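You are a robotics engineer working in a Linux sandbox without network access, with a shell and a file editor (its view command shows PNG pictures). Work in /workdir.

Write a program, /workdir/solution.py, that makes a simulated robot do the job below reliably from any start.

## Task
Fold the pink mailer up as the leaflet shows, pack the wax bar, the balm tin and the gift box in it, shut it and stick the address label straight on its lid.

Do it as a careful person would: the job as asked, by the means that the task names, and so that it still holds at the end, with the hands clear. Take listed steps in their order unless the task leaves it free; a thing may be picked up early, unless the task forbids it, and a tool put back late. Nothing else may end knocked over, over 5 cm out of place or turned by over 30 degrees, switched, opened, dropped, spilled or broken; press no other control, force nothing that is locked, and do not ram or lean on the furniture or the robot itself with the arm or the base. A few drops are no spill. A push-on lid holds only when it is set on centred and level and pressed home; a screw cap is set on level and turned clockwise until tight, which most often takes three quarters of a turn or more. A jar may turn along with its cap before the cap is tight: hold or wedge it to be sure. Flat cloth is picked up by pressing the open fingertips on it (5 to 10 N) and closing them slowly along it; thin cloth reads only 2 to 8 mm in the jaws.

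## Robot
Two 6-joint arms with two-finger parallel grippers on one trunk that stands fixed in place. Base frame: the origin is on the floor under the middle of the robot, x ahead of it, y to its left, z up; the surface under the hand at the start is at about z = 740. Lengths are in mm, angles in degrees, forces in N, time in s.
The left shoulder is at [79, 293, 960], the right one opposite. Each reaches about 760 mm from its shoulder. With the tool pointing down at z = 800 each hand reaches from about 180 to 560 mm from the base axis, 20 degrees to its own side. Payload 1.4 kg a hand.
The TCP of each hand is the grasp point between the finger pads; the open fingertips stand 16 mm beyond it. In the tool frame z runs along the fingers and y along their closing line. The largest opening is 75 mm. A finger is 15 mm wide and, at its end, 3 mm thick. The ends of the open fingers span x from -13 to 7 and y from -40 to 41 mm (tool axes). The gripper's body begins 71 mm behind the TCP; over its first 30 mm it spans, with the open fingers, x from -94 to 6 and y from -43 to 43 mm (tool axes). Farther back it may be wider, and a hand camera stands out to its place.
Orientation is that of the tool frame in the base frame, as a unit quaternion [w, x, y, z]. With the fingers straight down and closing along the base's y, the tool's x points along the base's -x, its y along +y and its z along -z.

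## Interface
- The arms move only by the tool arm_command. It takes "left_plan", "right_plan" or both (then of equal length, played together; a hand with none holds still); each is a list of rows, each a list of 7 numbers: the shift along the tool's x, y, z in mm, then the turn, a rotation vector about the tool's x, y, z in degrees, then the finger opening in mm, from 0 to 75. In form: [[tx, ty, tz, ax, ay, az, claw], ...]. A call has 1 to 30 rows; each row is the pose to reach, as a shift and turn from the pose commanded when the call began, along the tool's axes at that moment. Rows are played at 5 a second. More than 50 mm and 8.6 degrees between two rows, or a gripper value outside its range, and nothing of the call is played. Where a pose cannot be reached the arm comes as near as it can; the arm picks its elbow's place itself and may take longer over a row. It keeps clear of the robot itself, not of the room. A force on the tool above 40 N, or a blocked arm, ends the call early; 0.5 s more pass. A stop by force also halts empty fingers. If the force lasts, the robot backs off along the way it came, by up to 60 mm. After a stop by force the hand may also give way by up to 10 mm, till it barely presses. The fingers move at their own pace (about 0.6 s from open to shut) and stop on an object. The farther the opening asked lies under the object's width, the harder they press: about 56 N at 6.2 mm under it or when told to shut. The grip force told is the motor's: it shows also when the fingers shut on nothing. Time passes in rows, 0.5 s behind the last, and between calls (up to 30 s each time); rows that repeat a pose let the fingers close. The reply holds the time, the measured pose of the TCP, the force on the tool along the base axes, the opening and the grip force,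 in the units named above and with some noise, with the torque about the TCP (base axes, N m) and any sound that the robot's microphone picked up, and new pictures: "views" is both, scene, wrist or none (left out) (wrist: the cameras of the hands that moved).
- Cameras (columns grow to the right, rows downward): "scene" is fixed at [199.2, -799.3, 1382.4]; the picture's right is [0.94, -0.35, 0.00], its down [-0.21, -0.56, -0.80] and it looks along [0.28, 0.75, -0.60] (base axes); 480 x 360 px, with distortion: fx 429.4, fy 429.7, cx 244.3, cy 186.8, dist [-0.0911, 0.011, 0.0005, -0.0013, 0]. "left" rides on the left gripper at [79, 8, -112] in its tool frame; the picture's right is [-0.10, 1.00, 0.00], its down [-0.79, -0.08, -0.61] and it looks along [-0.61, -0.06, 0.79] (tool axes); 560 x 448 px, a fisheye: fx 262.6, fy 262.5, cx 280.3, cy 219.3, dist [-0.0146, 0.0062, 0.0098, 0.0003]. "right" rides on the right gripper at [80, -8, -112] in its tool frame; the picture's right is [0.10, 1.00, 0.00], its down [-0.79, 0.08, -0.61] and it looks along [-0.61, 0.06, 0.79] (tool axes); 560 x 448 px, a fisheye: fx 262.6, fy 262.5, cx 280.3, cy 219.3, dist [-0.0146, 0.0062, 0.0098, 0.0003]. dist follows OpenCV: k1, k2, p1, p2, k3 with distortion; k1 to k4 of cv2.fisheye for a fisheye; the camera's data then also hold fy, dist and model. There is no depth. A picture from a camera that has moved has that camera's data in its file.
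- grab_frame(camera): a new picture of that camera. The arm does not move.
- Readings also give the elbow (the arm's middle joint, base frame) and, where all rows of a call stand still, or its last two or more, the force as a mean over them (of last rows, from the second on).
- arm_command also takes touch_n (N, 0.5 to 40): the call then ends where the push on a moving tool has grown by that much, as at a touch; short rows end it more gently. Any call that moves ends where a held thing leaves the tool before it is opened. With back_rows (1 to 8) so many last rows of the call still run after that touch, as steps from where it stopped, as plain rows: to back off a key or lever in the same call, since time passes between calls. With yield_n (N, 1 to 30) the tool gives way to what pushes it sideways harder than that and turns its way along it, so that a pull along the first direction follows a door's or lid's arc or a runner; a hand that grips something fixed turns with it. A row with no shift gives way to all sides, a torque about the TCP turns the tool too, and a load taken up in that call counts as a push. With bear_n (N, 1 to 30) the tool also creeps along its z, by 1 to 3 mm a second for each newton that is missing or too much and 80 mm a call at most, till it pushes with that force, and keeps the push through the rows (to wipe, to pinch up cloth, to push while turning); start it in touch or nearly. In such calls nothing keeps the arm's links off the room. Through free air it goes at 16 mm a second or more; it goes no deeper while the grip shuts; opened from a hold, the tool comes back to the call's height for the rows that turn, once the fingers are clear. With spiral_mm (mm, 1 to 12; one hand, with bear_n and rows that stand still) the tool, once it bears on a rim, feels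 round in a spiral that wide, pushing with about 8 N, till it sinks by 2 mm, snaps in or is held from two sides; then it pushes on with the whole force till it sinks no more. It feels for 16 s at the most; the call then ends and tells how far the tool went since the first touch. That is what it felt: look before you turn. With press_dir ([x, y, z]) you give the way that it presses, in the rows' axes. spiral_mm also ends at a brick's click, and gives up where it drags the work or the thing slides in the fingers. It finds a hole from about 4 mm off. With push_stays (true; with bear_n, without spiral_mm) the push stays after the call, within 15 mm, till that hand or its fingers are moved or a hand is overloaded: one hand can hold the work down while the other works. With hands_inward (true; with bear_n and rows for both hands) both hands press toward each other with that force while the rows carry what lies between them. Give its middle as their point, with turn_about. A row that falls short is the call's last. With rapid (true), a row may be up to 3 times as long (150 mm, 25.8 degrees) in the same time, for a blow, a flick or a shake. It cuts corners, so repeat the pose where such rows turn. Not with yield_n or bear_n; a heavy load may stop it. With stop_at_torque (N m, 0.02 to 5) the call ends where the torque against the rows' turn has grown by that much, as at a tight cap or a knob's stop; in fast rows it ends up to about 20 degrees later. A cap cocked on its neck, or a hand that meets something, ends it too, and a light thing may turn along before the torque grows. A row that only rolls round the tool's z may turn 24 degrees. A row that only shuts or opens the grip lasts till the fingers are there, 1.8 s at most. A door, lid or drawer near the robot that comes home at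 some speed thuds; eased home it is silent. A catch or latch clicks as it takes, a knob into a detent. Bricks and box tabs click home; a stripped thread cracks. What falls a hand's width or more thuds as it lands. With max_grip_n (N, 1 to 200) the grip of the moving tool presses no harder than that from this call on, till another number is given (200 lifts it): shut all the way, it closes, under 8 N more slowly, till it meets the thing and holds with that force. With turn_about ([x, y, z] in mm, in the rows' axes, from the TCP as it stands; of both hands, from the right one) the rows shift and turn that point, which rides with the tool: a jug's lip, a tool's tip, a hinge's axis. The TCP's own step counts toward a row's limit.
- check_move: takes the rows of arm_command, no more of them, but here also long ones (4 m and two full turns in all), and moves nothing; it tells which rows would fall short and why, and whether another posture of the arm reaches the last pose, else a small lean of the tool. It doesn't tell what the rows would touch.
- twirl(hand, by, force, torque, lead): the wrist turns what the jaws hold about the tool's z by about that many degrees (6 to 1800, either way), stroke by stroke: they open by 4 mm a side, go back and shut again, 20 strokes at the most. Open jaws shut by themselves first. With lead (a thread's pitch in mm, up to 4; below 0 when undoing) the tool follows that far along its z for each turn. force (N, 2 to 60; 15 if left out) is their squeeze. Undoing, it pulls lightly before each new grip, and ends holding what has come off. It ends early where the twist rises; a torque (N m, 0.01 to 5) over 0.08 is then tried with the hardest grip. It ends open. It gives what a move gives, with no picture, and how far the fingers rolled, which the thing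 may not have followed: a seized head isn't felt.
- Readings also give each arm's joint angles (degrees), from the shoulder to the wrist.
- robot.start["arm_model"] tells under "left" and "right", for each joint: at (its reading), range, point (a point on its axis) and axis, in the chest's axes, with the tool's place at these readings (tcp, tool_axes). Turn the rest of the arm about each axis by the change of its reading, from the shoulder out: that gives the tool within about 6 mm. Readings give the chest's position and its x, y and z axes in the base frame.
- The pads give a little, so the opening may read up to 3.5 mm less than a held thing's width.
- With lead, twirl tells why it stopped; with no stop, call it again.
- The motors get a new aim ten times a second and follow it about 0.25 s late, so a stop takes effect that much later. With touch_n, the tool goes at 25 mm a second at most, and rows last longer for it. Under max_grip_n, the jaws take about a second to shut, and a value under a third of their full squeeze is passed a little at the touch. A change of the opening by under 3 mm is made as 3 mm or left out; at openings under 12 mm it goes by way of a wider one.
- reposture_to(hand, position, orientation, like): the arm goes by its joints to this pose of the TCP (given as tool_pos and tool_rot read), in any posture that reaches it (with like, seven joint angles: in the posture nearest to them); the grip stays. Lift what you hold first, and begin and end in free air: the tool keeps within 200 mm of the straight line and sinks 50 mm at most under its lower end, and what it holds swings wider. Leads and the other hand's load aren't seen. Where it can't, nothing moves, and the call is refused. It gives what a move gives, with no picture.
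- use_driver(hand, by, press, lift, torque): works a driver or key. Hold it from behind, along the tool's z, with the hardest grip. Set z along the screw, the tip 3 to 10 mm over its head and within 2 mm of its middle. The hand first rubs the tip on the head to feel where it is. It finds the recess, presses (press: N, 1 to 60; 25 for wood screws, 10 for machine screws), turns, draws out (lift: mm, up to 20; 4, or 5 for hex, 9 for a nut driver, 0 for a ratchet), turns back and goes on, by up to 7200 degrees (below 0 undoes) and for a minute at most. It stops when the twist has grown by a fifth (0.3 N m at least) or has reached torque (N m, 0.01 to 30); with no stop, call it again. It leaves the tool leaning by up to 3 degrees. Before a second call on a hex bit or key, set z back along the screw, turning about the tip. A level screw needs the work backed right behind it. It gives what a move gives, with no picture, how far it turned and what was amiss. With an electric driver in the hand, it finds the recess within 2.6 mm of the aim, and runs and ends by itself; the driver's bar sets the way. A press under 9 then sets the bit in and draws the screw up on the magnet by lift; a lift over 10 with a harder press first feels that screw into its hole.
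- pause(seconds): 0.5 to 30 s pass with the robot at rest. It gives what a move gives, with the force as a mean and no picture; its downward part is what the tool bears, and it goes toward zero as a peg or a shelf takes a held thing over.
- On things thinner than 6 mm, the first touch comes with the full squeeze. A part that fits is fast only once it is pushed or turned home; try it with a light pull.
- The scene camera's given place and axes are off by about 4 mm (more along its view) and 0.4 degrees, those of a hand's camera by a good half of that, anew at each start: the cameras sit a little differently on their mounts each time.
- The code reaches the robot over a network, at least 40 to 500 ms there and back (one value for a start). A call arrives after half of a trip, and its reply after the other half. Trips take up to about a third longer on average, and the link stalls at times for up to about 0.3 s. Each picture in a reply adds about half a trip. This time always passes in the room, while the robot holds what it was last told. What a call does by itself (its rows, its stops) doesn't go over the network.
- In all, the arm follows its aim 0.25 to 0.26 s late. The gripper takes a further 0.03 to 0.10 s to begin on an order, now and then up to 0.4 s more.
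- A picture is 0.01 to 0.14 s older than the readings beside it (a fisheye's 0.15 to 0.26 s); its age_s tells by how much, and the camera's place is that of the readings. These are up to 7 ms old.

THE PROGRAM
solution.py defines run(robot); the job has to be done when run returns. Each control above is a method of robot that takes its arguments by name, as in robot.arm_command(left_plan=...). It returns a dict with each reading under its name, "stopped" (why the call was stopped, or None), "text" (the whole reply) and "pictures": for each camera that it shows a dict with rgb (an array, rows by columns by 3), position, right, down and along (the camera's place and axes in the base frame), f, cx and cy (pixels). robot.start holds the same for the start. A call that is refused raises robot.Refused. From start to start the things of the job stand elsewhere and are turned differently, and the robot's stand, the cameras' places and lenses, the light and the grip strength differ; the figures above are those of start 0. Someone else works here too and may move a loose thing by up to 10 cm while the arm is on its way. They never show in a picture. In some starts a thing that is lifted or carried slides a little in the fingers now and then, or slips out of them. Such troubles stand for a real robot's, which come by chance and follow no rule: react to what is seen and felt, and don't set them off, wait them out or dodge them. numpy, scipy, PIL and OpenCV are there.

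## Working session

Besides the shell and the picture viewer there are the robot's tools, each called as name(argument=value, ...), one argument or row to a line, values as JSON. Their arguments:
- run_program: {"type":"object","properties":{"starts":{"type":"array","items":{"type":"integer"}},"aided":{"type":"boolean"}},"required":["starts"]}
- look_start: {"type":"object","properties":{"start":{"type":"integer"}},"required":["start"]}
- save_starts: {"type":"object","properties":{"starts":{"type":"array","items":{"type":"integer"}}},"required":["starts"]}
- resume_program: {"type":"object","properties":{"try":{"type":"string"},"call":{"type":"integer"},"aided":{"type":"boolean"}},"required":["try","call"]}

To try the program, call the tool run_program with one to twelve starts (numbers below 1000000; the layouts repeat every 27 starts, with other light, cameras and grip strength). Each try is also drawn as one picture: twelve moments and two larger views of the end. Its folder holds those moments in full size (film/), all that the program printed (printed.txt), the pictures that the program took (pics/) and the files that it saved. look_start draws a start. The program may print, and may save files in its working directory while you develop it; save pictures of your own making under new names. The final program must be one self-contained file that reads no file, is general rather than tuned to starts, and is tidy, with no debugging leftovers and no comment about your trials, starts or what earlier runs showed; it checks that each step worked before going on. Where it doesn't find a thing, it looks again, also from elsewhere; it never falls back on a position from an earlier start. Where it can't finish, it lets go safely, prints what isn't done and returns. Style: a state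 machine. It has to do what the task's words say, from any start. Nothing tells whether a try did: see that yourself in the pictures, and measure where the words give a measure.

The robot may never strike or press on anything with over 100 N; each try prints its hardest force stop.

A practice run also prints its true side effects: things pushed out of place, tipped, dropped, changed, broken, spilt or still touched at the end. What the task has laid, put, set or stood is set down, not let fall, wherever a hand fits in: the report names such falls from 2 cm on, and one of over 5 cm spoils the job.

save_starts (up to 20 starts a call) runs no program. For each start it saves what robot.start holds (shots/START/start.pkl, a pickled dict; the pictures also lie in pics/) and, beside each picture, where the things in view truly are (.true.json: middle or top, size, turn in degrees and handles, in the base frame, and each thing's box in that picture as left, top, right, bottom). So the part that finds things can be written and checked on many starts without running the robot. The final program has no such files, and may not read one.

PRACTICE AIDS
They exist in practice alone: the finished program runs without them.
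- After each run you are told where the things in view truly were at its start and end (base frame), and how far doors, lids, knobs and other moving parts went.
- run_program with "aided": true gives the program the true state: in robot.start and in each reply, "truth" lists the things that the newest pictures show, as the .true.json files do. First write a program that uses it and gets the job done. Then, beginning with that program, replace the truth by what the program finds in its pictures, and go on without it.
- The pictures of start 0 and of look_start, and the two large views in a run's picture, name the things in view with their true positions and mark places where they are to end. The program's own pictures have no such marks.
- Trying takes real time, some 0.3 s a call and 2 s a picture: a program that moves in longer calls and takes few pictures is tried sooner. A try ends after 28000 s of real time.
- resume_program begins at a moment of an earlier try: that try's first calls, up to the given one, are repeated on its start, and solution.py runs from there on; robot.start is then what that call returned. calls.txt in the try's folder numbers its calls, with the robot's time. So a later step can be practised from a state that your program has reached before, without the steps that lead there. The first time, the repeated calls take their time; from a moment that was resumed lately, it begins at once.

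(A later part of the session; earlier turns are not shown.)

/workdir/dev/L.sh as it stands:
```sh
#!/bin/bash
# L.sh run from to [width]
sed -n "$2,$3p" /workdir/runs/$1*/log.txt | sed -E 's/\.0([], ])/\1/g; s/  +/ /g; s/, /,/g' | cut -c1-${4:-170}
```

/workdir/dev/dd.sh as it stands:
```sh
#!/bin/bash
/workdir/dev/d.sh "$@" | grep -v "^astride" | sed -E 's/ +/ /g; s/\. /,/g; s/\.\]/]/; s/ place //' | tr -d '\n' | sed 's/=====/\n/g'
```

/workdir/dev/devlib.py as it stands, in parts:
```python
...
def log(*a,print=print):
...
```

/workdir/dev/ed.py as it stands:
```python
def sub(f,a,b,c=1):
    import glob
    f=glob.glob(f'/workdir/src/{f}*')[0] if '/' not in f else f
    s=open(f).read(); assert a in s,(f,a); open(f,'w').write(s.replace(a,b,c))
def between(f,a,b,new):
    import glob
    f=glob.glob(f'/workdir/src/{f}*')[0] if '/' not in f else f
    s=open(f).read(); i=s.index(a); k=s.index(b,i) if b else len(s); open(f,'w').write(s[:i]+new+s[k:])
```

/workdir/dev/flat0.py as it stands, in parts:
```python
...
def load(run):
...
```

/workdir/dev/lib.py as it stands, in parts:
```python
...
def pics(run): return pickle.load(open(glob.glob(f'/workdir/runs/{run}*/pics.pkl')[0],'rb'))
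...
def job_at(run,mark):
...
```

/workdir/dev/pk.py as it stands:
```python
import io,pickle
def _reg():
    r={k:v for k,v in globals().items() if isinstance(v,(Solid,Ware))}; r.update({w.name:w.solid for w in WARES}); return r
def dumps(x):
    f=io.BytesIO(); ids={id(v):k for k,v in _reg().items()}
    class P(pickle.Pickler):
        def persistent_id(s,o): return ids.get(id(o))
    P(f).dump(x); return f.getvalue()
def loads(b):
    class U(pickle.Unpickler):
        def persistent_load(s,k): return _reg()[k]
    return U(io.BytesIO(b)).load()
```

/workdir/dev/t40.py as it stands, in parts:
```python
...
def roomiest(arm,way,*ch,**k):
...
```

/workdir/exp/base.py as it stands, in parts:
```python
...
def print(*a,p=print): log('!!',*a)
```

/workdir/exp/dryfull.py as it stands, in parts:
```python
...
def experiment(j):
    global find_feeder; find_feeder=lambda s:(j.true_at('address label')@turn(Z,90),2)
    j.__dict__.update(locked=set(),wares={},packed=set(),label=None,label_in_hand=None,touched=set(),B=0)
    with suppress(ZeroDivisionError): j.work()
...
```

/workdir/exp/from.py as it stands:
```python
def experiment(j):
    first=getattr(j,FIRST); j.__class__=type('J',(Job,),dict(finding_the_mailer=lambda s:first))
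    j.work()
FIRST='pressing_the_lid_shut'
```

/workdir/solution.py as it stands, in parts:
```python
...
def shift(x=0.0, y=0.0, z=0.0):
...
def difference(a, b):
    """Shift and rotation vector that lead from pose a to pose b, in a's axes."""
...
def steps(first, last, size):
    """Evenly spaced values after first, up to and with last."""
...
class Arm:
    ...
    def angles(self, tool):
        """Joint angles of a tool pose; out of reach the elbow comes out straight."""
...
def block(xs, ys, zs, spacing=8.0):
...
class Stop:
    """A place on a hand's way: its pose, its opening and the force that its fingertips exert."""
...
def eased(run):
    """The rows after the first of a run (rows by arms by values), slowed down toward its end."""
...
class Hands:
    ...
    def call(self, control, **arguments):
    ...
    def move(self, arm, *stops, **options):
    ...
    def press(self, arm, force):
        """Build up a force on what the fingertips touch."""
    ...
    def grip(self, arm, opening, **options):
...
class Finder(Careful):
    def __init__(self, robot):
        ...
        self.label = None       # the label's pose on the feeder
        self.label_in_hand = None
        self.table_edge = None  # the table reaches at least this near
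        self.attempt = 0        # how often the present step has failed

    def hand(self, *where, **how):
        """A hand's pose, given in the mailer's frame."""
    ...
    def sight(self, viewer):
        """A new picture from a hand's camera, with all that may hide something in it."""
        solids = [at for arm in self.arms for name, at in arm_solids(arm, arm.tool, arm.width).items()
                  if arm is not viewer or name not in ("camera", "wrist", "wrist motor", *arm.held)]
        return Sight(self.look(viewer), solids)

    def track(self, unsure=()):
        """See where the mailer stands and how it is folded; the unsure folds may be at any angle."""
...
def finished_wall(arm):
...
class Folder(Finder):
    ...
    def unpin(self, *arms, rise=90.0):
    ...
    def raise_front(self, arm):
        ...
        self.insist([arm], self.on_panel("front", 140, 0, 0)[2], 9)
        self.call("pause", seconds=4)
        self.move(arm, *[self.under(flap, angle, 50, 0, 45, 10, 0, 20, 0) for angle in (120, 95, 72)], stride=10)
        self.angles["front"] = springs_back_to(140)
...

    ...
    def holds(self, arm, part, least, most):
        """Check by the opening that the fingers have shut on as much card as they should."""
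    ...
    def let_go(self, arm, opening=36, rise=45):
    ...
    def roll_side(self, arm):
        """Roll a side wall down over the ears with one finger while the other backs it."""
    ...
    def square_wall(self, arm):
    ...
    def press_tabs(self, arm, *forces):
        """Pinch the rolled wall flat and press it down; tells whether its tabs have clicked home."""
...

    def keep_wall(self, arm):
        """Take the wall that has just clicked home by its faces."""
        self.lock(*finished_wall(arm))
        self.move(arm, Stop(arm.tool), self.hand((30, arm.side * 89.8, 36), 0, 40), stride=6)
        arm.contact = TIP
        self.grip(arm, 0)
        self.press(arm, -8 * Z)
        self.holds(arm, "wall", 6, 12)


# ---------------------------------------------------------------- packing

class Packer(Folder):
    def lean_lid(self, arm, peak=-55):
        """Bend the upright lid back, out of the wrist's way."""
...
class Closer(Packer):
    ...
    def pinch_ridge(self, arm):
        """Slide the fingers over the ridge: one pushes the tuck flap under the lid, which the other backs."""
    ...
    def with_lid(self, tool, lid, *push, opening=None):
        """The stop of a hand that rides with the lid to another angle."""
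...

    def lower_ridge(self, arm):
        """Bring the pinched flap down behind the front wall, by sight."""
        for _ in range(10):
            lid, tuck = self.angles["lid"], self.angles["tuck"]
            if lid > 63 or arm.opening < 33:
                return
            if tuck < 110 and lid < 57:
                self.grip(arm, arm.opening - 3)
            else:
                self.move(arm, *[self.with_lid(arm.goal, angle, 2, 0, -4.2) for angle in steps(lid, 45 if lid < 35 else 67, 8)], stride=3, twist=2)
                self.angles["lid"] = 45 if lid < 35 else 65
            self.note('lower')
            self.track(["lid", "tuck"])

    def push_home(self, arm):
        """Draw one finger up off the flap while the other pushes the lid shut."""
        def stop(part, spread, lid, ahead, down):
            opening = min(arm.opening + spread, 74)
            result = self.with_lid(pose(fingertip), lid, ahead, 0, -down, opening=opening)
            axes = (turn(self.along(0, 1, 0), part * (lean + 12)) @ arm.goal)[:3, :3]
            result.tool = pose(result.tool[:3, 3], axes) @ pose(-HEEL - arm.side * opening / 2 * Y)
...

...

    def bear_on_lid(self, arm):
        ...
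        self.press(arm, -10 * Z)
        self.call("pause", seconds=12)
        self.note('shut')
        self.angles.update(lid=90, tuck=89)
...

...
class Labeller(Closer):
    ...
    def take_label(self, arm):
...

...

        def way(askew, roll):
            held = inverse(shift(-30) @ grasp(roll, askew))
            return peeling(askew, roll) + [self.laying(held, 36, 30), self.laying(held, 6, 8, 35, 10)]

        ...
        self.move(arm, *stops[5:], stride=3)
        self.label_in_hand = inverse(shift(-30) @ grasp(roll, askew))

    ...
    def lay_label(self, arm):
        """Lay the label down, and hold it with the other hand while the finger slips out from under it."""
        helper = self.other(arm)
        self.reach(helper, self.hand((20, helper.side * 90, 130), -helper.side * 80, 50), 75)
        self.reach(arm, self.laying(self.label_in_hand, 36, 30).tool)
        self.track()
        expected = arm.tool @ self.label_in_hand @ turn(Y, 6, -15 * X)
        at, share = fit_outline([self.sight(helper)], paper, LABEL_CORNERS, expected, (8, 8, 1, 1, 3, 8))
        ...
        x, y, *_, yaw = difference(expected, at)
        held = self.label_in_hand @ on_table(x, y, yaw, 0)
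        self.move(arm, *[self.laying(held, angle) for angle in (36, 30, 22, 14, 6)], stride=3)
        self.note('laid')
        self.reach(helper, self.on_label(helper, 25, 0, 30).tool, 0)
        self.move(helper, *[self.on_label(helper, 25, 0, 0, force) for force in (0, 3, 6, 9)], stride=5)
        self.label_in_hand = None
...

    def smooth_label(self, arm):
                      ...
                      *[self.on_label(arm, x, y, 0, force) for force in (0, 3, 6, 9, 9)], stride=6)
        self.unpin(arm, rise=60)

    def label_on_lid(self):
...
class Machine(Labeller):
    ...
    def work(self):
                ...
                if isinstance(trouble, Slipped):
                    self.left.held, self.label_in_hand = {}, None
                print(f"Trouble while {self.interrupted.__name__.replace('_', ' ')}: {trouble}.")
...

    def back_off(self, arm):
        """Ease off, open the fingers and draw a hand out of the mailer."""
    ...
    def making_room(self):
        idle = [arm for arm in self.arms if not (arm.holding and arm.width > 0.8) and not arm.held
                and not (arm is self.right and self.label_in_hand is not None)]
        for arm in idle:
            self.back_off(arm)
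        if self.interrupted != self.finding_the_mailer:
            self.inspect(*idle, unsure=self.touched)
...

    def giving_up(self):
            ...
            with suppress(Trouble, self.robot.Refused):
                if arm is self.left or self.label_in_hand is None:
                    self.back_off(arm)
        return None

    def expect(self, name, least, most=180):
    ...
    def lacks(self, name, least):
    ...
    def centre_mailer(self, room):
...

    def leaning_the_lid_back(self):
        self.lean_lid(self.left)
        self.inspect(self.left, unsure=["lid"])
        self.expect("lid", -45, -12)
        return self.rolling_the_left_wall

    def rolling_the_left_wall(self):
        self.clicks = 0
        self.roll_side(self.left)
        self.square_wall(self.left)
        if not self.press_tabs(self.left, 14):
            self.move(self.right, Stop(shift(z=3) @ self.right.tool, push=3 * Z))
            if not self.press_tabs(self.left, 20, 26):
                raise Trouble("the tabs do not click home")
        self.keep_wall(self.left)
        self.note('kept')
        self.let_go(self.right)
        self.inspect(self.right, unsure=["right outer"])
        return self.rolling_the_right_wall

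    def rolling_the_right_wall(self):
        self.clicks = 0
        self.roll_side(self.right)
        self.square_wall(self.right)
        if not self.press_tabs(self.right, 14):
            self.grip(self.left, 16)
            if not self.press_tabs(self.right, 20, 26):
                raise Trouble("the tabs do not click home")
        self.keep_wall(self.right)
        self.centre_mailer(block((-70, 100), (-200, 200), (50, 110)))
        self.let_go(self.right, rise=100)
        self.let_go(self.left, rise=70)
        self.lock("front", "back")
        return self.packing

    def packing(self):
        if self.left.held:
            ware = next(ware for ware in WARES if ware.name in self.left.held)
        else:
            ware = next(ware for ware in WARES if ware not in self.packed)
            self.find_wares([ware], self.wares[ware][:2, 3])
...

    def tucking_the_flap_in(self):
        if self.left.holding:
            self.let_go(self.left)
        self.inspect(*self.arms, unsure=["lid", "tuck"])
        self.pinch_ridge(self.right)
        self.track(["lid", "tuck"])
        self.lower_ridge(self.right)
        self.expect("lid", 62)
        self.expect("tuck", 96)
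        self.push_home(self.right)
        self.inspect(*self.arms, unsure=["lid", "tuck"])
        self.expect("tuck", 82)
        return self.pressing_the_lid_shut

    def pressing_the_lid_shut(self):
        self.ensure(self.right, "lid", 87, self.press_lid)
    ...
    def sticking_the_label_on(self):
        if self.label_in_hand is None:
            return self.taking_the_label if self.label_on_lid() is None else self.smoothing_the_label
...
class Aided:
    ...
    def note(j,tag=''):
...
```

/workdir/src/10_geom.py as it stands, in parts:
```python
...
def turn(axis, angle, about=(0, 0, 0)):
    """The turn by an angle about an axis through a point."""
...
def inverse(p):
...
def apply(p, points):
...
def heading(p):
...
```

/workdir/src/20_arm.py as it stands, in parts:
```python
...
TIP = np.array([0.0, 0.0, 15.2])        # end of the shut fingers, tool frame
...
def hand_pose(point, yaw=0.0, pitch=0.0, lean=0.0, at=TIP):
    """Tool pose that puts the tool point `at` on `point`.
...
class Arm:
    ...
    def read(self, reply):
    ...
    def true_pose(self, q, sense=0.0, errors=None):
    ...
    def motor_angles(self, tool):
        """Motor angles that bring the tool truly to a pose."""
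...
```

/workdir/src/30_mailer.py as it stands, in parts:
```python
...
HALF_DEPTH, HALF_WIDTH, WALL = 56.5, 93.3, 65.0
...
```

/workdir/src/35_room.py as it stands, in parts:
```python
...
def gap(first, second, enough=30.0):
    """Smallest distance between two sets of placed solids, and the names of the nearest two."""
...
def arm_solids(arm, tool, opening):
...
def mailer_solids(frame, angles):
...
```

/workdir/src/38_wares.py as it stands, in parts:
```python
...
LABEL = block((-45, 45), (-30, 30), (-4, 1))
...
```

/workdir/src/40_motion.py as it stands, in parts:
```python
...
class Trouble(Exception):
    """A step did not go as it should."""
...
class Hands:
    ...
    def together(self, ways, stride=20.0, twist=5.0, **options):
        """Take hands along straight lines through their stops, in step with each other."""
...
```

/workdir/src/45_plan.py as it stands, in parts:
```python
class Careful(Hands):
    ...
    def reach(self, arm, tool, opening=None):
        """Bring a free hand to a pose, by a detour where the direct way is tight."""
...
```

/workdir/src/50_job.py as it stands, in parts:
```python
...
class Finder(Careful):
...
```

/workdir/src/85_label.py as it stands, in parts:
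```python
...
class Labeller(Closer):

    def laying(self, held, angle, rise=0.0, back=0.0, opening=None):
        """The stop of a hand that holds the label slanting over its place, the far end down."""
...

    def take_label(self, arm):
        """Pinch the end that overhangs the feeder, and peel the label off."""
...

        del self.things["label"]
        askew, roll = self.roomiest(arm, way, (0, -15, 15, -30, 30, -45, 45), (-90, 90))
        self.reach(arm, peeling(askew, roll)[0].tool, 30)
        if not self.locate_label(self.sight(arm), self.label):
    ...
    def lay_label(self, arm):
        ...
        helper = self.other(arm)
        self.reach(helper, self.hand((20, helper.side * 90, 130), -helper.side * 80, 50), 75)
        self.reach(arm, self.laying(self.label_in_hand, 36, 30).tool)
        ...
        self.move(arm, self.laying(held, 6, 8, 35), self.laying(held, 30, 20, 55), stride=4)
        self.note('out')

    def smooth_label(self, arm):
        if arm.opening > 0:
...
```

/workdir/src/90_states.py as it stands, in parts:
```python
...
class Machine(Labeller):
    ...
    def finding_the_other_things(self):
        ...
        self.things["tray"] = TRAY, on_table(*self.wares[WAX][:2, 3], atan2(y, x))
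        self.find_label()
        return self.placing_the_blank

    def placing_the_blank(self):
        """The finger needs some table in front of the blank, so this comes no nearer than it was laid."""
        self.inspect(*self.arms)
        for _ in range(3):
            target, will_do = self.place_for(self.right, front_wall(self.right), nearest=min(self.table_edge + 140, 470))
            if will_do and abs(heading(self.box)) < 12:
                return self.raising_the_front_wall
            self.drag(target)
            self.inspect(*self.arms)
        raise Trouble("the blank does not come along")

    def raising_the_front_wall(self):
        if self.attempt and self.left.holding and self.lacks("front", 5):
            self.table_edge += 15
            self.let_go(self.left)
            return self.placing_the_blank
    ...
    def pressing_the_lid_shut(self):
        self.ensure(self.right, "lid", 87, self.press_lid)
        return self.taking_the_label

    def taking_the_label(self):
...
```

```bash
cd /workdir && python3 - <<'E'
exec(open('dev/ed.py').read())
sub('85','''    def laying(self''','''    def turn_mailer(self, angle):
        """Turn the shut mailer to the left, with a finger against each of two opposite corners."""
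        def stop(arm, turned, spare, z):
            return self.box @ turn(Z, turned) @ hand_pose((arm.side * (HALF_DEPTH + spare), arm.side * 68, z), -arm.side * 90, 30)

        for arm in self.arms:
            self.reach(arm, stop(arm, 0, 20, 95), 0)
        rows = (0, 20, 45), (0, 7, 45), (angle, 6, 45), (angle, 20, 45), (angle, 20, 95)
        self.together({arm: [stop(arm, *row) for row in rows] for arm in self.arms}, stride=6, twist=2)
        self.box = self.box @ turn(Z, angle)

    def laying(self''')
sub('85','''        del self.things["label"]
        askew, roll = self.roomiest(arm, way, (0, -15, 15, -30, 30, -45, 45), (-90, 90))
''','''        del self.things["label"]
        askew, roll = self.roomiest(arm, way, (0, -10, 10, -20, 20), (-90, 90), least=least)
''')
sub('85','def take_label(self, arm):','def take_label(self, arm, least):')
sub('90','''        self.find_label()
        self.take_label(self.right)
        return self.sticking_the_label_on
''','''        self.find_label()
        turned = heading(self.box) > 12
        try:
            self.take_label(self.right, -5 if turned else 6)
        except NoRoom:
            if turned:
                raise
            return self.turning_the_mailer
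        return self.sticking_the_label_on

    def turning_the_mailer(self):
        """The wrist cannot turn the label far to the right, so the mailer is turned to meet it."""
        self.turn_mailer(20 - heading(self.box))
        self.inspect(*self.arms)
        if heading(self.box) <= 12:
            raise Trouble("the mailer does not turn")
        return self.pressing_the_lid_shut
''')
sub('90','''        self.ensure(self.right, "lid", 87, self.press_lid)
''','''        self.ensure(self.right, "lid", 87, self.press_lid)
        self.lock("tuck", *WINGS)
''')
E
python3 dev/build.py exp/from.py 108 end
```

```text
resume at call 451
```

resume_program(
  try="108_start0",
  call=451,
  aided=true,
)

```text
start 0: the program ran to its end; ended at 1263 s after 48 calls; force stops 0; side effects: none; picture: runs/110_start0/film.png
truly, at the start (base frame, mm): pink mailer middle [362.0, -96.0, 741.0], turned -73.0 degrees; wax bar middle [435.0, 245.0, 753.0], turned -79.0 degrees; pink mailer inside top [366.0, -95.0, 743.0], turned -73.0 degrees; balm tin middle [350.0, 224.0, 753.0], turned -68.0 degrees; gift box middle [521.0, 266.0, 753.0], turned -72.0 degrees; address label middle [431.0, -420.0, 815.0], turned -54.0 degrees; pink mailer left inner wall middle [303.0, 92.0, 741.0], turned to 0.0 degrees (shut 90.0, open 0.0); order tray middle [435.0, 245.0, 744.0], turned -76.0 degrees; pink mailer left wall top middle [313.0, 58.0, 741.0], turned to 0.0 degrees (shut 90.0, open 0.0); pink mailer front wall middle [277.0, -123.0, 741.0], turned to 0.0 degrees (shut 90.0, open 0.0); pink mailer left back ear middle [411.0, 40.0, 741.0], turned to 0.0 degrees (shut 90.0, open 0.0); pink mailer left outer wall middle [324.0, 24.0, 741.0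], turned to -0.0 degrees (shut 90.0, open 0.0); pink mailer right front ear middle [313.0, -232.0, 741.0], turned to -0.0 degrees (shut 90.0, open 0.0); pink mailer right outer wall middle [400.0, -216.0, 741.0], turned to -0.0 degrees (shut 90.0, open 0.0); pink mailer left lid wing middle [499.0, 58.0, 741.0], turned to 0.0 degrees (shut 90.0, open 0.0); pink mailer right wall top middle [410.0, -251.0, 741.0], turned to 0.0 degrees (shut 90.0, open 0.0)
truly, at the end (base frame, mm): address label middle [437.0, 1.0, 806.0], turned -72.0 degrees; pink mailer left wall top middle [392.0, 102.0, 807.0], turned to 87.5 degrees (shut 90.0, open 0.0); pink mailer right wall top middle [454.0, -67.0, 807.0], turned to 89.4 degrees (shut 90.0, open 0.0); pink mailer left lid wing middle [396.0, 95.0, 780.0], turned to 89.1 degrees (shut 90.0, open 0.0); pink mailer left outer wall middle [391.0, 105.0, 774.0], turned to 89.6 degrees (shut 90.0, open 0.0); pink mailer left inner wall middle [393.0, 99.0, 775.0], turned to 91.9 degrees (shut 90.0, open 0.0); pink mailer right outer wall middle [456.0, -70.0, 774.0], turned to 89.6 degrees (shut 90.0, open 0.0); pink mailer right lid wing middle [453.0, -59.0, 780.0], turned to 89.1 degrees (shut 90.0, open 0.0); pink mailer right inner wall middle [453.0, -63.0, 775.0], turned to 90.0 degrees (shut 90.0, open 0.0); pink mailer lid middle [423.0, 18.0, 804.0], turned to 91.4 degrees (shut 90.0, open 0.0); pink mailer front wall middle [370.0, -2.0, 774.0], turned to 89.4 degrees (shut 90.0, open 0.0); order tray middle [435.0, 245.0, 744.0], turned -76.0 degrees; label feeder middle [461.0, -397.0, 777.0], turned -54.0 degrees; mailer leaflet middle [854.0, -87.0, 873.0], turned -91.0 degrees
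truly, parts that move: pink mailer left inner wall turns from 90 (shut) to 0 (open) degrees: 0 at the start, 0 to 91.9 on the way, 91.9 at the end; pink mailer left wall top turns from 90 (shut) to 0 (open) degrees: 0 at the start, 0 to 87.5 on the way, 87.5 at the end; pink mailer front wall turns from 90 (shut) to 0 (open) degrees: 0 at the start, 0 to 89.8 on the way, 89.4 at the end; pink mailer left back ear turns from 90 (shut) to 0 (open) degrees: 0 at the start, 0 to 0 on the way, 0 at the end; pink mailer left outer wall turns from 90 (shut) to 0 (open) degrees: -0 at the start, -0 to 89.6 on the way, 89.6 at the end; pink mailer right front ear turns from 90 (shut) to 0 (open) degrees: -0 at the start, -0 to -0 on the way, -0 at the end; pink mailer right outer wall turns from 90 (shut) to 0 (open) degrees: -0 at the start, -0 to 89.6 on the way, 89.6 at the end; pink mailer left lid wing turns from 90 (shut) to 0 (open) degrees: 0 at the start, 0 to 89.1 on the way, 89.1 at the end
```

```bash
cd /workdir && dev/L.sh 110 1 60 200 | grep -v ware
```

```text
== mark pressing_the_lid_shut 451 t 1122.1
== mark taking_the_label 451 t 1122.1
 at label (12,-410,75) 0 1 [0.2 4. 0.1 0.2] 0
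 (0,-90) [(-188,'joint',5,0)]
 (0,90) [(-55,'joint',5,8)]
== mark turning_the_mailer 453 t 1126.4
[461] seen (425,-4,16) [-0.6 0.8 0.4] sh0.96 front=90/90 back=90/91 lid=89/91 tuck=90/89 LFE=90 LBE=90 LW=90/89 LO=90/90 LT=90/88 LI=90/92 RFE=90 RBE=90 RW=90/89 RO=90/90 RT=90/90 RI=90/90
== mark pressing_the_lid_shut+ 461 t 1150.3
== mark taking_the_label+ 461 t 1150.3
 at label (-114,-397,75) 0 1 [1.3 3.6 0.1 0.3] 0
 take_label (0,90) []
 at label (-116,-396,76) 0 0.9 [-0.6 4.1 0.5 0.1] 0
[466] under [432,-5,741] -1 0 front=89.8 lid=91 LW=89 LO=90 LT=88 RW=89 RO=90 RT=90 RI=90 | l (-40,147,175) (1,0,0) F(2,0,1) w75 r (-141,-404,85) (-1,1,0) F(-1,0,-1) w31
[467] gripped | r (-142,-404,92) (-2,1,7) F(-1,0,0) w0
== mark sticking_the_label_on 469 t 1176.1
[473] seen (416,15,20) [-0.2 -1.9 -0.3] sh0.98 
 at label (17,-53,119) [ 4.4 -9.3 3. 0.2 -0.7 1. ] 0.59 [-0.6 -3. 3.4 3.5] 42
[475] laid [423,18,741] 20 0 back=90.6 tuck=89 LFE=90 LI=92 | l (31,68,131) (2,0,1) F(-3,1,-1) w75 r (-28,-12,78) (1,0,3) F(0,-1,1) w0
[479] out front=89.4 back=91 | l (28,-27,70) (-1,0,1) F(0,1,13) w0 r (-75,-11,126) (0,1,1) F(0,0,-2) w10
== mark smoothing_the_label 479 t 1204.9
[497] seen (414,18,20) [-1.1 1.6 0.2] sh0.87 
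 at label (6,-20,67) [ 2.5 2.1 1.8 0. -0. -2.3] 0.92 [-2.5 1.5 1.3 0.3] 2
== mark None 499 t 1262.5
== mark end 499 t 1262.5
real 205.21 cpu 5.33 pics 12
```

View /workdir/runs/110_start0/film.png

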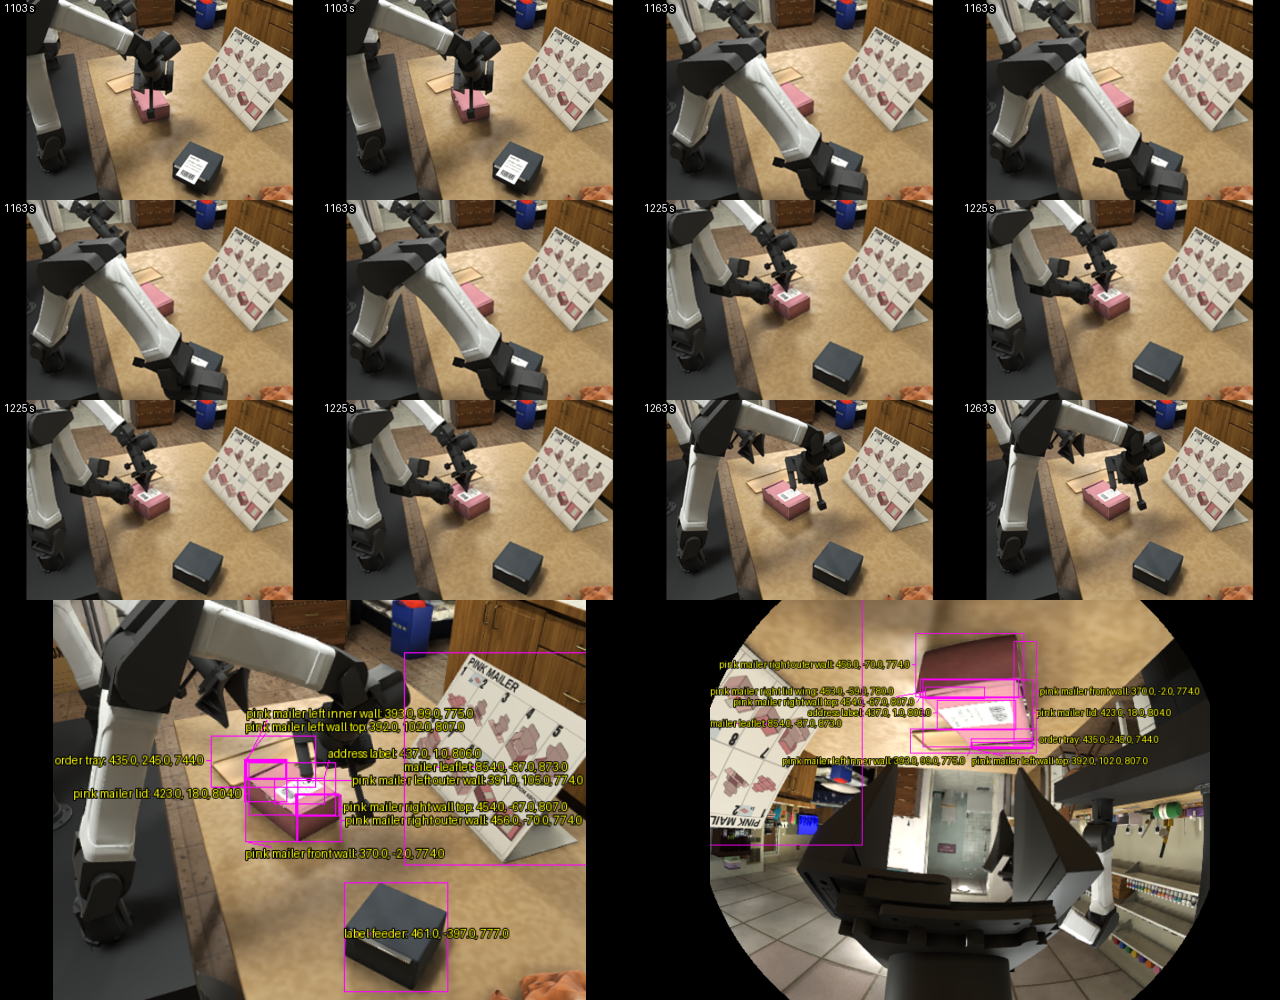

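```bash
cd /workdir && sed -n 1,92p src/35_room.py | grep -v "^$" | tail -52; sed -n 462,480p runs/110_start0/calls.txt | tr '\n' ';'
```

```text
    axis = unit(np.subtract(b, a))
    u = unit(np.cross(axis, Y if abs(axis[1]) < 0.9 else X))
    return Solid([np.add(end, radius * (cos(t) * u + sin(t) * np.cross(axis, u)))
                  for end in (a, b) for t in range(0, 360, 36)], 15.0)
def gap(first, second, enough=30.0):
    """Smallest distance between two sets of placed solids, and the names of the nearest two."""
    best, names = (enough, None, None), list(second)
    middles = np.reshape([apply(at, solid.middle) for solid, at in second.values()], (-1, 3))
    radii = [solid.radius for solid, _ in second.values()]
    for name, (a, at_a) in first.items():
        back = inverse(at_a)
        for i in np.flatnonzero(a.depth(apply(back, middles)) - radii < best[0]):
            b, b_in_a = second[names[i]][0], back @ second[names[i]][1]
            distance = min(a.depth(apply(b_in_a, b.points)).min(), b.depth(apply(inverse(b_in_a), a.points)).min())
            if distance < best[0]:
                best = (distance, name, names[i])
    return best
def _finger(side, *sections):
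    return Solid([(x, side * y, z) for z, far, thick in sections for x in (far, 7) for y in (0, thick)], 4.0)
FINGER_ENDS = {side: _finger(side, (15.5, -6, 2.6), (-13, -30, 7.6)) for side in SIDES}
FINGER_ROOTS = {side: _finger(side, (-13, -30, 7.6), (-41, -60, 19.5), (-53, -75, 24.6), (-68, -75, 24.6))
                for side in SIDES}
HAND_BODY = {
    "knuckles": block((-92, -70), (-43, 43), (-68, -52)),
    "plate": block((-94, 10), (-43, 43), (-85, -68)),
    "motor": rod((-44, 0, -85), (-44, 0, -195), 30),
    "camera": Solid([(x, y, z) for x, low, high, half in [(-20, -135, -115, 10), (70, -135, -100, 20), (97, -135, -108, 20)]
                     for y in (-half, half) for z in (low, high)], 8.0),
}
WRIST_LINK = rod((0, 0, -105), (0, 0, 0), 32)
WRIST_MOTOR = rod((0, 0, 0), (0, 0, 88), 30)
FOREARM = rod((0, 0, -252), (0, 0, 0), 30)
PLATFORM = {"platform": (block((-100, 158), (-420, 420), (795, 852), 20.0), pose())}
TABLE = {"table": (block((-500, 1500), (-1500, 1500), (0, TABLE_Z), 5000.0), pose())}
BOARDS = {name: Solid(np.vstack([panel[3] - CARD / 2 * Z, panel[3] + CARD / 2 * Z])) for name, panel in PANELS.items()}
def pointing(at, direction):
    across = unit(np.cross(direction, (0.01, 0.02, 1)))
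    return pose(at, np.transpose([across, np.cross(unit(direction), across), unit(direction)]))
def arm_solids(arm, tool, opening):
    solids = {name: (solid, tool) for name, solid in HAND_BODY.items()}
    solids["camera"] = HAND_BODY["camera"], tool @ shift(y=8 * arm.side)
    for side in SIDES:
        finger = tool @ shift(y=side * opening / 2)
        solids[f"tip {side}"], solids[f"finger {side}"] = (FINGER_ENDS[side], finger), (FINGER_ROOTS[side], finger)
    solids.update({name: (solid, tool @ at) for name, (solid, at) in arm.held.items()})
    _, elbow, bend, wrist = arm.chain(arm.angles(tool))[1]
    solids["wrist"] = WRIST_LINK, pointing(wrist, wrist - bend)
    solids["wrist motor"] = WRIST_MOTOR, pointing(wrist, np.cross(wrist - bend, np.cross(Z, wrist - arm.base)))
    solids["forearm"] = FOREARM, pointing(bend, bend - elbow)
    return solids
def mailer_solids(frame, angles):
    return {name: (BOARDS[name], at) for name, at in panel_poses(frame, angles).items()}
462 1155.7 s arm_command;463 1155.7 s grab_frame;464 1159.1 s arm_command;465 1159.2 s grab_frame;466 1163.0 s arm_command;467 1168.8 s arm_command;468 1175.4 s arm_command;469 1176.1 s arm_command;470 1179.0 s arm_command;471 1184.9 s arm_command;472 1185.0 s grab_frame;473 1185.1 s grab_frame;474 1185.8 s grab_frame;475 1192.4 s arm_command;476 1195.5 s arm_command;477 1198.2 s arm_command;478 1199.9 s arm_command;479 1204.9 s arm_command;480 1207.8 s arm_command;
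```

```bash
cd /workdir && cat > /tmp/a.py <<'E'
exec(open('dev/lib.py').read())
P=pickle.load(open('runs/110_start0/pics.pkl','rb'))
for p in P: print(p['n'],p['cam'],[(k,p['truth']['pink mailer '+k]['centre']) for k in ('lid',) if k in p['fresh']])
j=job_at('110','sticking_the_label_on'); arm=j.right
q0=arm.wanted; q1=arm.motor_angles(j.laying(j.label_in_hand,36,30).tool)
for p in np.linspace(0,1,11):
    t=arm.true_pose(q0+(q1-q0)*p); S=arm_solids(arm,t,0); S['label']=(LABEL,t@j.label_in_hand)
    print(round(p,1),apply(inverse(j.box)@t,TIP),gap(S,mailer_solids(j.box,j.angles),80))
E
python3 /tmp/a.py | cut -c1-150
```

```text
453 right [('lid', [432.0, -5.0, 804.0])]
460 left [('lid', [434.0, -3.0, 805.0])]
461 right [('lid', [434.0, -3.0, 805.0])]
463 right [('lid', [434.0, -3.0, 805.0])]
465 right [('lid', [434.0, -3.0, 805.0])]
472 left [('lid', [424.0, 18.0, 805.0])]
473 right [('lid', [424.0, 18.0, 805.0])]
474 left [('lid', [424.0, 18.0, 805.0])]
496 left [('lid', [423.0, 18.0, 804.0])]
497 right [('lid', [423.0, 18.0, 804.0])]
498 left [('lid', [423.0, 18.0, 804.0])]
499 right [('lid', [423.0, 18.0, 804.0])]
0.0 [-124.9 -399.7  170. ] (80, None, None)
0.1 [ -98.  -369.2  153.4] (80, None, None)
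0.2 [ -73.3 -336.8  139.1] (80, None, None)
0.3 [ -51.1 -302.4  127.3] (80, None, None)
0.4 [ -31.8 -266.1  118.5] (80, None, None)
0.5 [ -15.9 -227.7  113. ] (80, None, None)
0.6 [  -4.  -187.5  111. ] (np.float64(54.09207786027537), 'label', 'right outer')
0.7 [   3.  -146.   112.7] (np.float64(19.624818775291516), 'label', 'right outer')
0.8 [   4.5 -103.9  118.2] (np.float64(-2.479038023865904), 'label', 'right top')
0.9 [ -0.3 -62.1 127.2] (np.float64(4.62685447121406), 'label', 'lid')
1.0 [-11.7 -22.  139.6] (np.float64(21.900904744481267), 'label', 'back')
```

```bash
cd /workdir && python3 - <<'E'
exec(open('dev/ed.py').read())
sub('85','self.label_in_hand = inverse(shift(-30) @ grasp(roll, askew))','arm.held = {"label": (HANGING_LABEL, inverse(shift(-30) @ grasp(roll, askew)))}')
sub('85','''        helper = self.other(arm)
''','''        helper, held = self.other(arm), arm.held["label"][1]
''')
sub('85','self.laying(self.label_in_hand, 36, 30)','self.laying(held, 36, 30)')
sub('85','arm.tool @ self.label_in_hand @','arm.tool @ held @')
sub('85','held = self.label_in_hand @ on_table','held = held @ on_table')
sub('85','''        self.note('laid')
''','''        self.note('laid')
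        arm.held = {}
''')
sub('85','''        self.label_in_hand = None
''','')
sub('85','''frame


class''','''frame
HANGING_LABEL = block((-45, 47), (-33, 33), (-16, 2))


class''')
sub('50','''        self.label_in_hand = None
''','')
sub('50','''if arm is not viewer or name not in ("camera", "wrist", "wrist motor", *arm.held)]''','''if name not in arm.held and (arm is not viewer or name not in ("camera", "wrist", "wrist motor"))]''')
sub('50','''< 260]
''','''< 260]
        if not sights:
            raise Trouble("the mailer is out of sight")
''')
sub('90','self.left.held, self.label_in_hand = {}, None','self.left.held, self.right.held = {}, {}')
sub('90','''and not arm.held
                and not (arm is self.right and self.label_in_hand is not None)]''','and not arm.held]')
sub('90','''                if arm is self.left or self.label_in_hand is None:
                    self.back_off(arm)
''','''                self.back_off(arm)
''')
sub('90','if self.label_in_hand is None:','if not self.right.held:')
between('90','    def leaning_the_lid_back','    def packing','''    def leaning_the_lid_back(self):
        if not self.right.holding:
            return self.raising_the_back_wall
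        if not self.lacks("lid", -12):
            self.lean_lid(self.left)
            self.inspect(self.left, unsure=["lid"])
        self.expect("lid", -45, -12)
        return self.rolling_the_left_wall

    def finish_wall(self, arm):
        """Roll a side wall in and press it till it clicks, if need be with the other hand's hold eased."""
        other = self.other(arm)
        if arm.name + " inner" not in self.locked:
            self.clicks = 0
            self.roll_side(arm)
            self.square_wall(arm)
            if not self.press_tabs(arm, 14):
                if other.holding == "ears":
                    self.move(other, Stop(shift(z=3) @ other.tool, push=3 * Z))
                elif other.holding:
                    self.let_go(other, rise=70)
                if not self.press_tabs(arm, 20, 26):
                    raise Trouble("the tabs do not click home")
            self.lock(*finished_wall(arm))
        if not arm.holding:
            self.keep_wall(arm)

    def rolling_the_left_wall(self):
        if not self.right.holding and "left inner" not in self.locked:
            return self.raising_the_back_wall
        self.finish_wall(self.left)
        if self.right.holding:
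            self.let_go(self.right)
        self.inspect(self.right, unsure=["right outer"])
        return self.rolling_the_right_wall

    def rolling_the_right_wall(self):
        if not self.left.holding:
            self.keep_wall(self.left)
            self.inspect(self.right)
        self.finish_wall(self.right)
        self.lock("front", "back")
        self.centre_mailer(block((-70, 100), (-200, 200), (50, 110)))
        for arm, rise in ((self.right, 100), (self.left, 70)):
            if arm.holding:
                self.let_go(arm, rise=rise)
        return self.packing

''')
between('60','    def keep_wall','','''    def keep_wall(self, arm):
        """Take a wall that has clicked home by its faces."""
        grasp = self.hand((30, arm.side * 89.8, 36), 0, 40)
        if np.linalg.norm(difference(arm.goal, grasp)) > 60:
            self.reach(arm, grasp @ shift(z=-70), 36)
        self.move(arm, Stop(arm.tool), grasp, stride=6)
        arm.contact = TIP
        self.grip(arm, 0, max_grip_n=45)
        self.press(arm, -8 * Z)
        self.holds(arm, "wall", 6, 12)
''')
between('80','    def lower_ridge','    def push_home','''    def lower_ridge(self, arm):
        """Bring the pinched flap down behind the front wall, by sight."""
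        for _ in range(10):
            expected = self.angles["lid"]
            self.track(["lid", "tuck"])
            lid, tuck = self.angles["lid"], self.angles["tuck"]
            if tuck < 96 or lid < expected - 18:
                break
            if lid > 63:
                return
            if tuck < 110 and lid < 57:
                self.grip(arm, max(arm.opening - 3, 33))
            else:
                self.move(arm, *[self.with_lid(arm.goal, angle, 2, 0, -4.2) for angle in steps(lid, 45 if lid < 35 else 67, 8)],
                          stride=3, twist=2)
                self.angles["lid"] = 45 if lid < 35 else 65
            self.note('lower')
        raise Trouble("the tuck flap does not come along with the fingers")

''')
between('90','    def tucking_the_flap_in','    def pressing_the_lid_shut','''    def tucking_the_flap_in(self):
        if self.left.holding:
            self.let_go(self.left)
        self.inspect(*self.arms, unsure=["lid", "tuck"])
        self.lock(*WINGS)
        if self.lacks("lid", 66):
            self.pinch_ridge(self.right)
            self.lower_ridge(self.right)
            self.push_home(self.right)
            self.inspect(*self.arms, unsure=["lid", "tuck"])
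        self.expect("lid", 66)
        return self.pressing_the_lid_shut

''')
sub('90','''        self.ensure(self.right, "lid", 87, self.press_lid)
        self.lock("tuck", *WINGS)
''','''        if self.lacks("lid", 66):
            return self.tucking_the_flap_in
        self.ensure(self.right, "lid", 86, self.press_lid)
''')
sub('85','''        self.unpin(arm, rise=60)
''','''        self.unpin(arm, rise=60)
''')
sub('80','''        self.call("pause", seconds=12)
''','''        self.call("pause", seconds=4)
''')
E
grep -n "label_in_hand" src/*; sed -i 's/TRIES=1/TRIES=3/' exp/base.py; cat exp/full.py; cat dev/L.sh; python3 dev/build.py exp/full.py; python3 -m pyflakes solution.py 2>&1 | head -5
```

```text
def experiment(j):
    if getattr(j,'state',None):
        first=getattr(j,j.state); j.__class__=type('J',(Job,),dict(finding_the_mailer=lambda s:first))
    j.work()
#!/bin/bash
# L.sh run from to [width]
sed -n "$2,$3p" /workdir/runs/$1*/log.txt | sed -E 's/\.0([], ])/\1/g; s/  +/ /g; s/, /,/g' | cut -c1-${4:-170}
python3.13: No module named pyflakes
```

```bash
cd /workdir && sed -i 's/label_in_hand=None,//' exp/dryfull.py && timeout 500 dev/dd.sh 1 2 | cut -c1-1200; python3 dev/build.py exp/full.py
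```

```text
 1[430,-26,0,18,18] DRAG[430,-26,0,18,18][420,-26,0,18,18][420,-26,0,18,18][420,-66,0,-1,17] SLIDE[420,30,0,-15,18] SLIDE heaved 32[420,-10,0,18,18] heaved 85 heaved 89squared card -1 plate/left top/l/0squared card -1 plate/right top/r/0[420,-10,0,18,18]('steer', [0.0, -2.0, 0.0], [0.0, 2.0, 0.0]) card -0 knuckles/tuck/l/0 reach (0, 0, 0) [(3, 'plate', 'o finger -1', 15), (10, 'label', 'lid', 14)]laid card -1 label/lid/r/0 reach (0, 60, 80) [(7, 'wrist motor', 'o plate', 12)]seen hands 5 plate/tip -1/5
 2[380,-74,0,-15,3] DRAG[380,-74,0,3,3]under joint 0 r/2/2[370,-82,0,18,18][370,-82,0,18,18] sweep (30, 50) [(7, 'camera', 'platform', 0), (11, 'knuckles', 'o knuckles', 8)][ 370,-114,0,-3,15] SLIDE[370,-10,0,-18,18] SLIDE heaved 53[420,-10,0,18,18] heaved 88 heaved 89squared card -1 plate/left top/l/0squared card -1 plate/right top/r/0[420,-10,0,18,18]('steer', [0.0, -2.0, 0.0], [0.0, 2.0, 0.0]) card -0 knuckles/tuck/l/0laid card -1 label/lid/r/0 reach (60, 0, 80) [(-4, 'tip 1', 'o finger -1', 2), (0, 'tip 1', 'o tip -1', 0), (1, 'finger 1', 'o knuckles', 5)]seen hands 5 finger -1/tip 1/swing
```

```bash
cd /workdir && python3 - <<'E'
exec(open('dev/ed.py').read())
sub('85','''        self.note('out')
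''','''        self.note('out')
        self.reach(arm, self.lookout(arm))
''')
sub('85','self.hand((20, helper.side * 90, 130), -helper.side * 80, 50)','self.hand((35, helper.side * 105, 125), -helper.side * 90, 50)')
E
timeout 500 dev/dd.sh 1 2 | sed 's/.*knuckles.tuck//' | cut -c1-600; python3 dev/build.py exp/full.py
cat > dev/S.sh <<'E'
#!/bin/bash
# S.sh run: troubles and last marks per start
for d in /workdir/runs/$1_*; do echo "$(basename $d): $(grep -n '^!!\|Error' $d/log.txt | sed 's/!! Trouble while //' | cut -c1-110 | tr '\n' '|') $(grep '== mark' $d/log.txt | tail -2 | head -1 | cut -c8-)"; done
E
chmod +x dev/S.sh
```

```text
/l/0laid card -1 label/lid/r/0
/l/0laid card -1 label/lid/r/0
```

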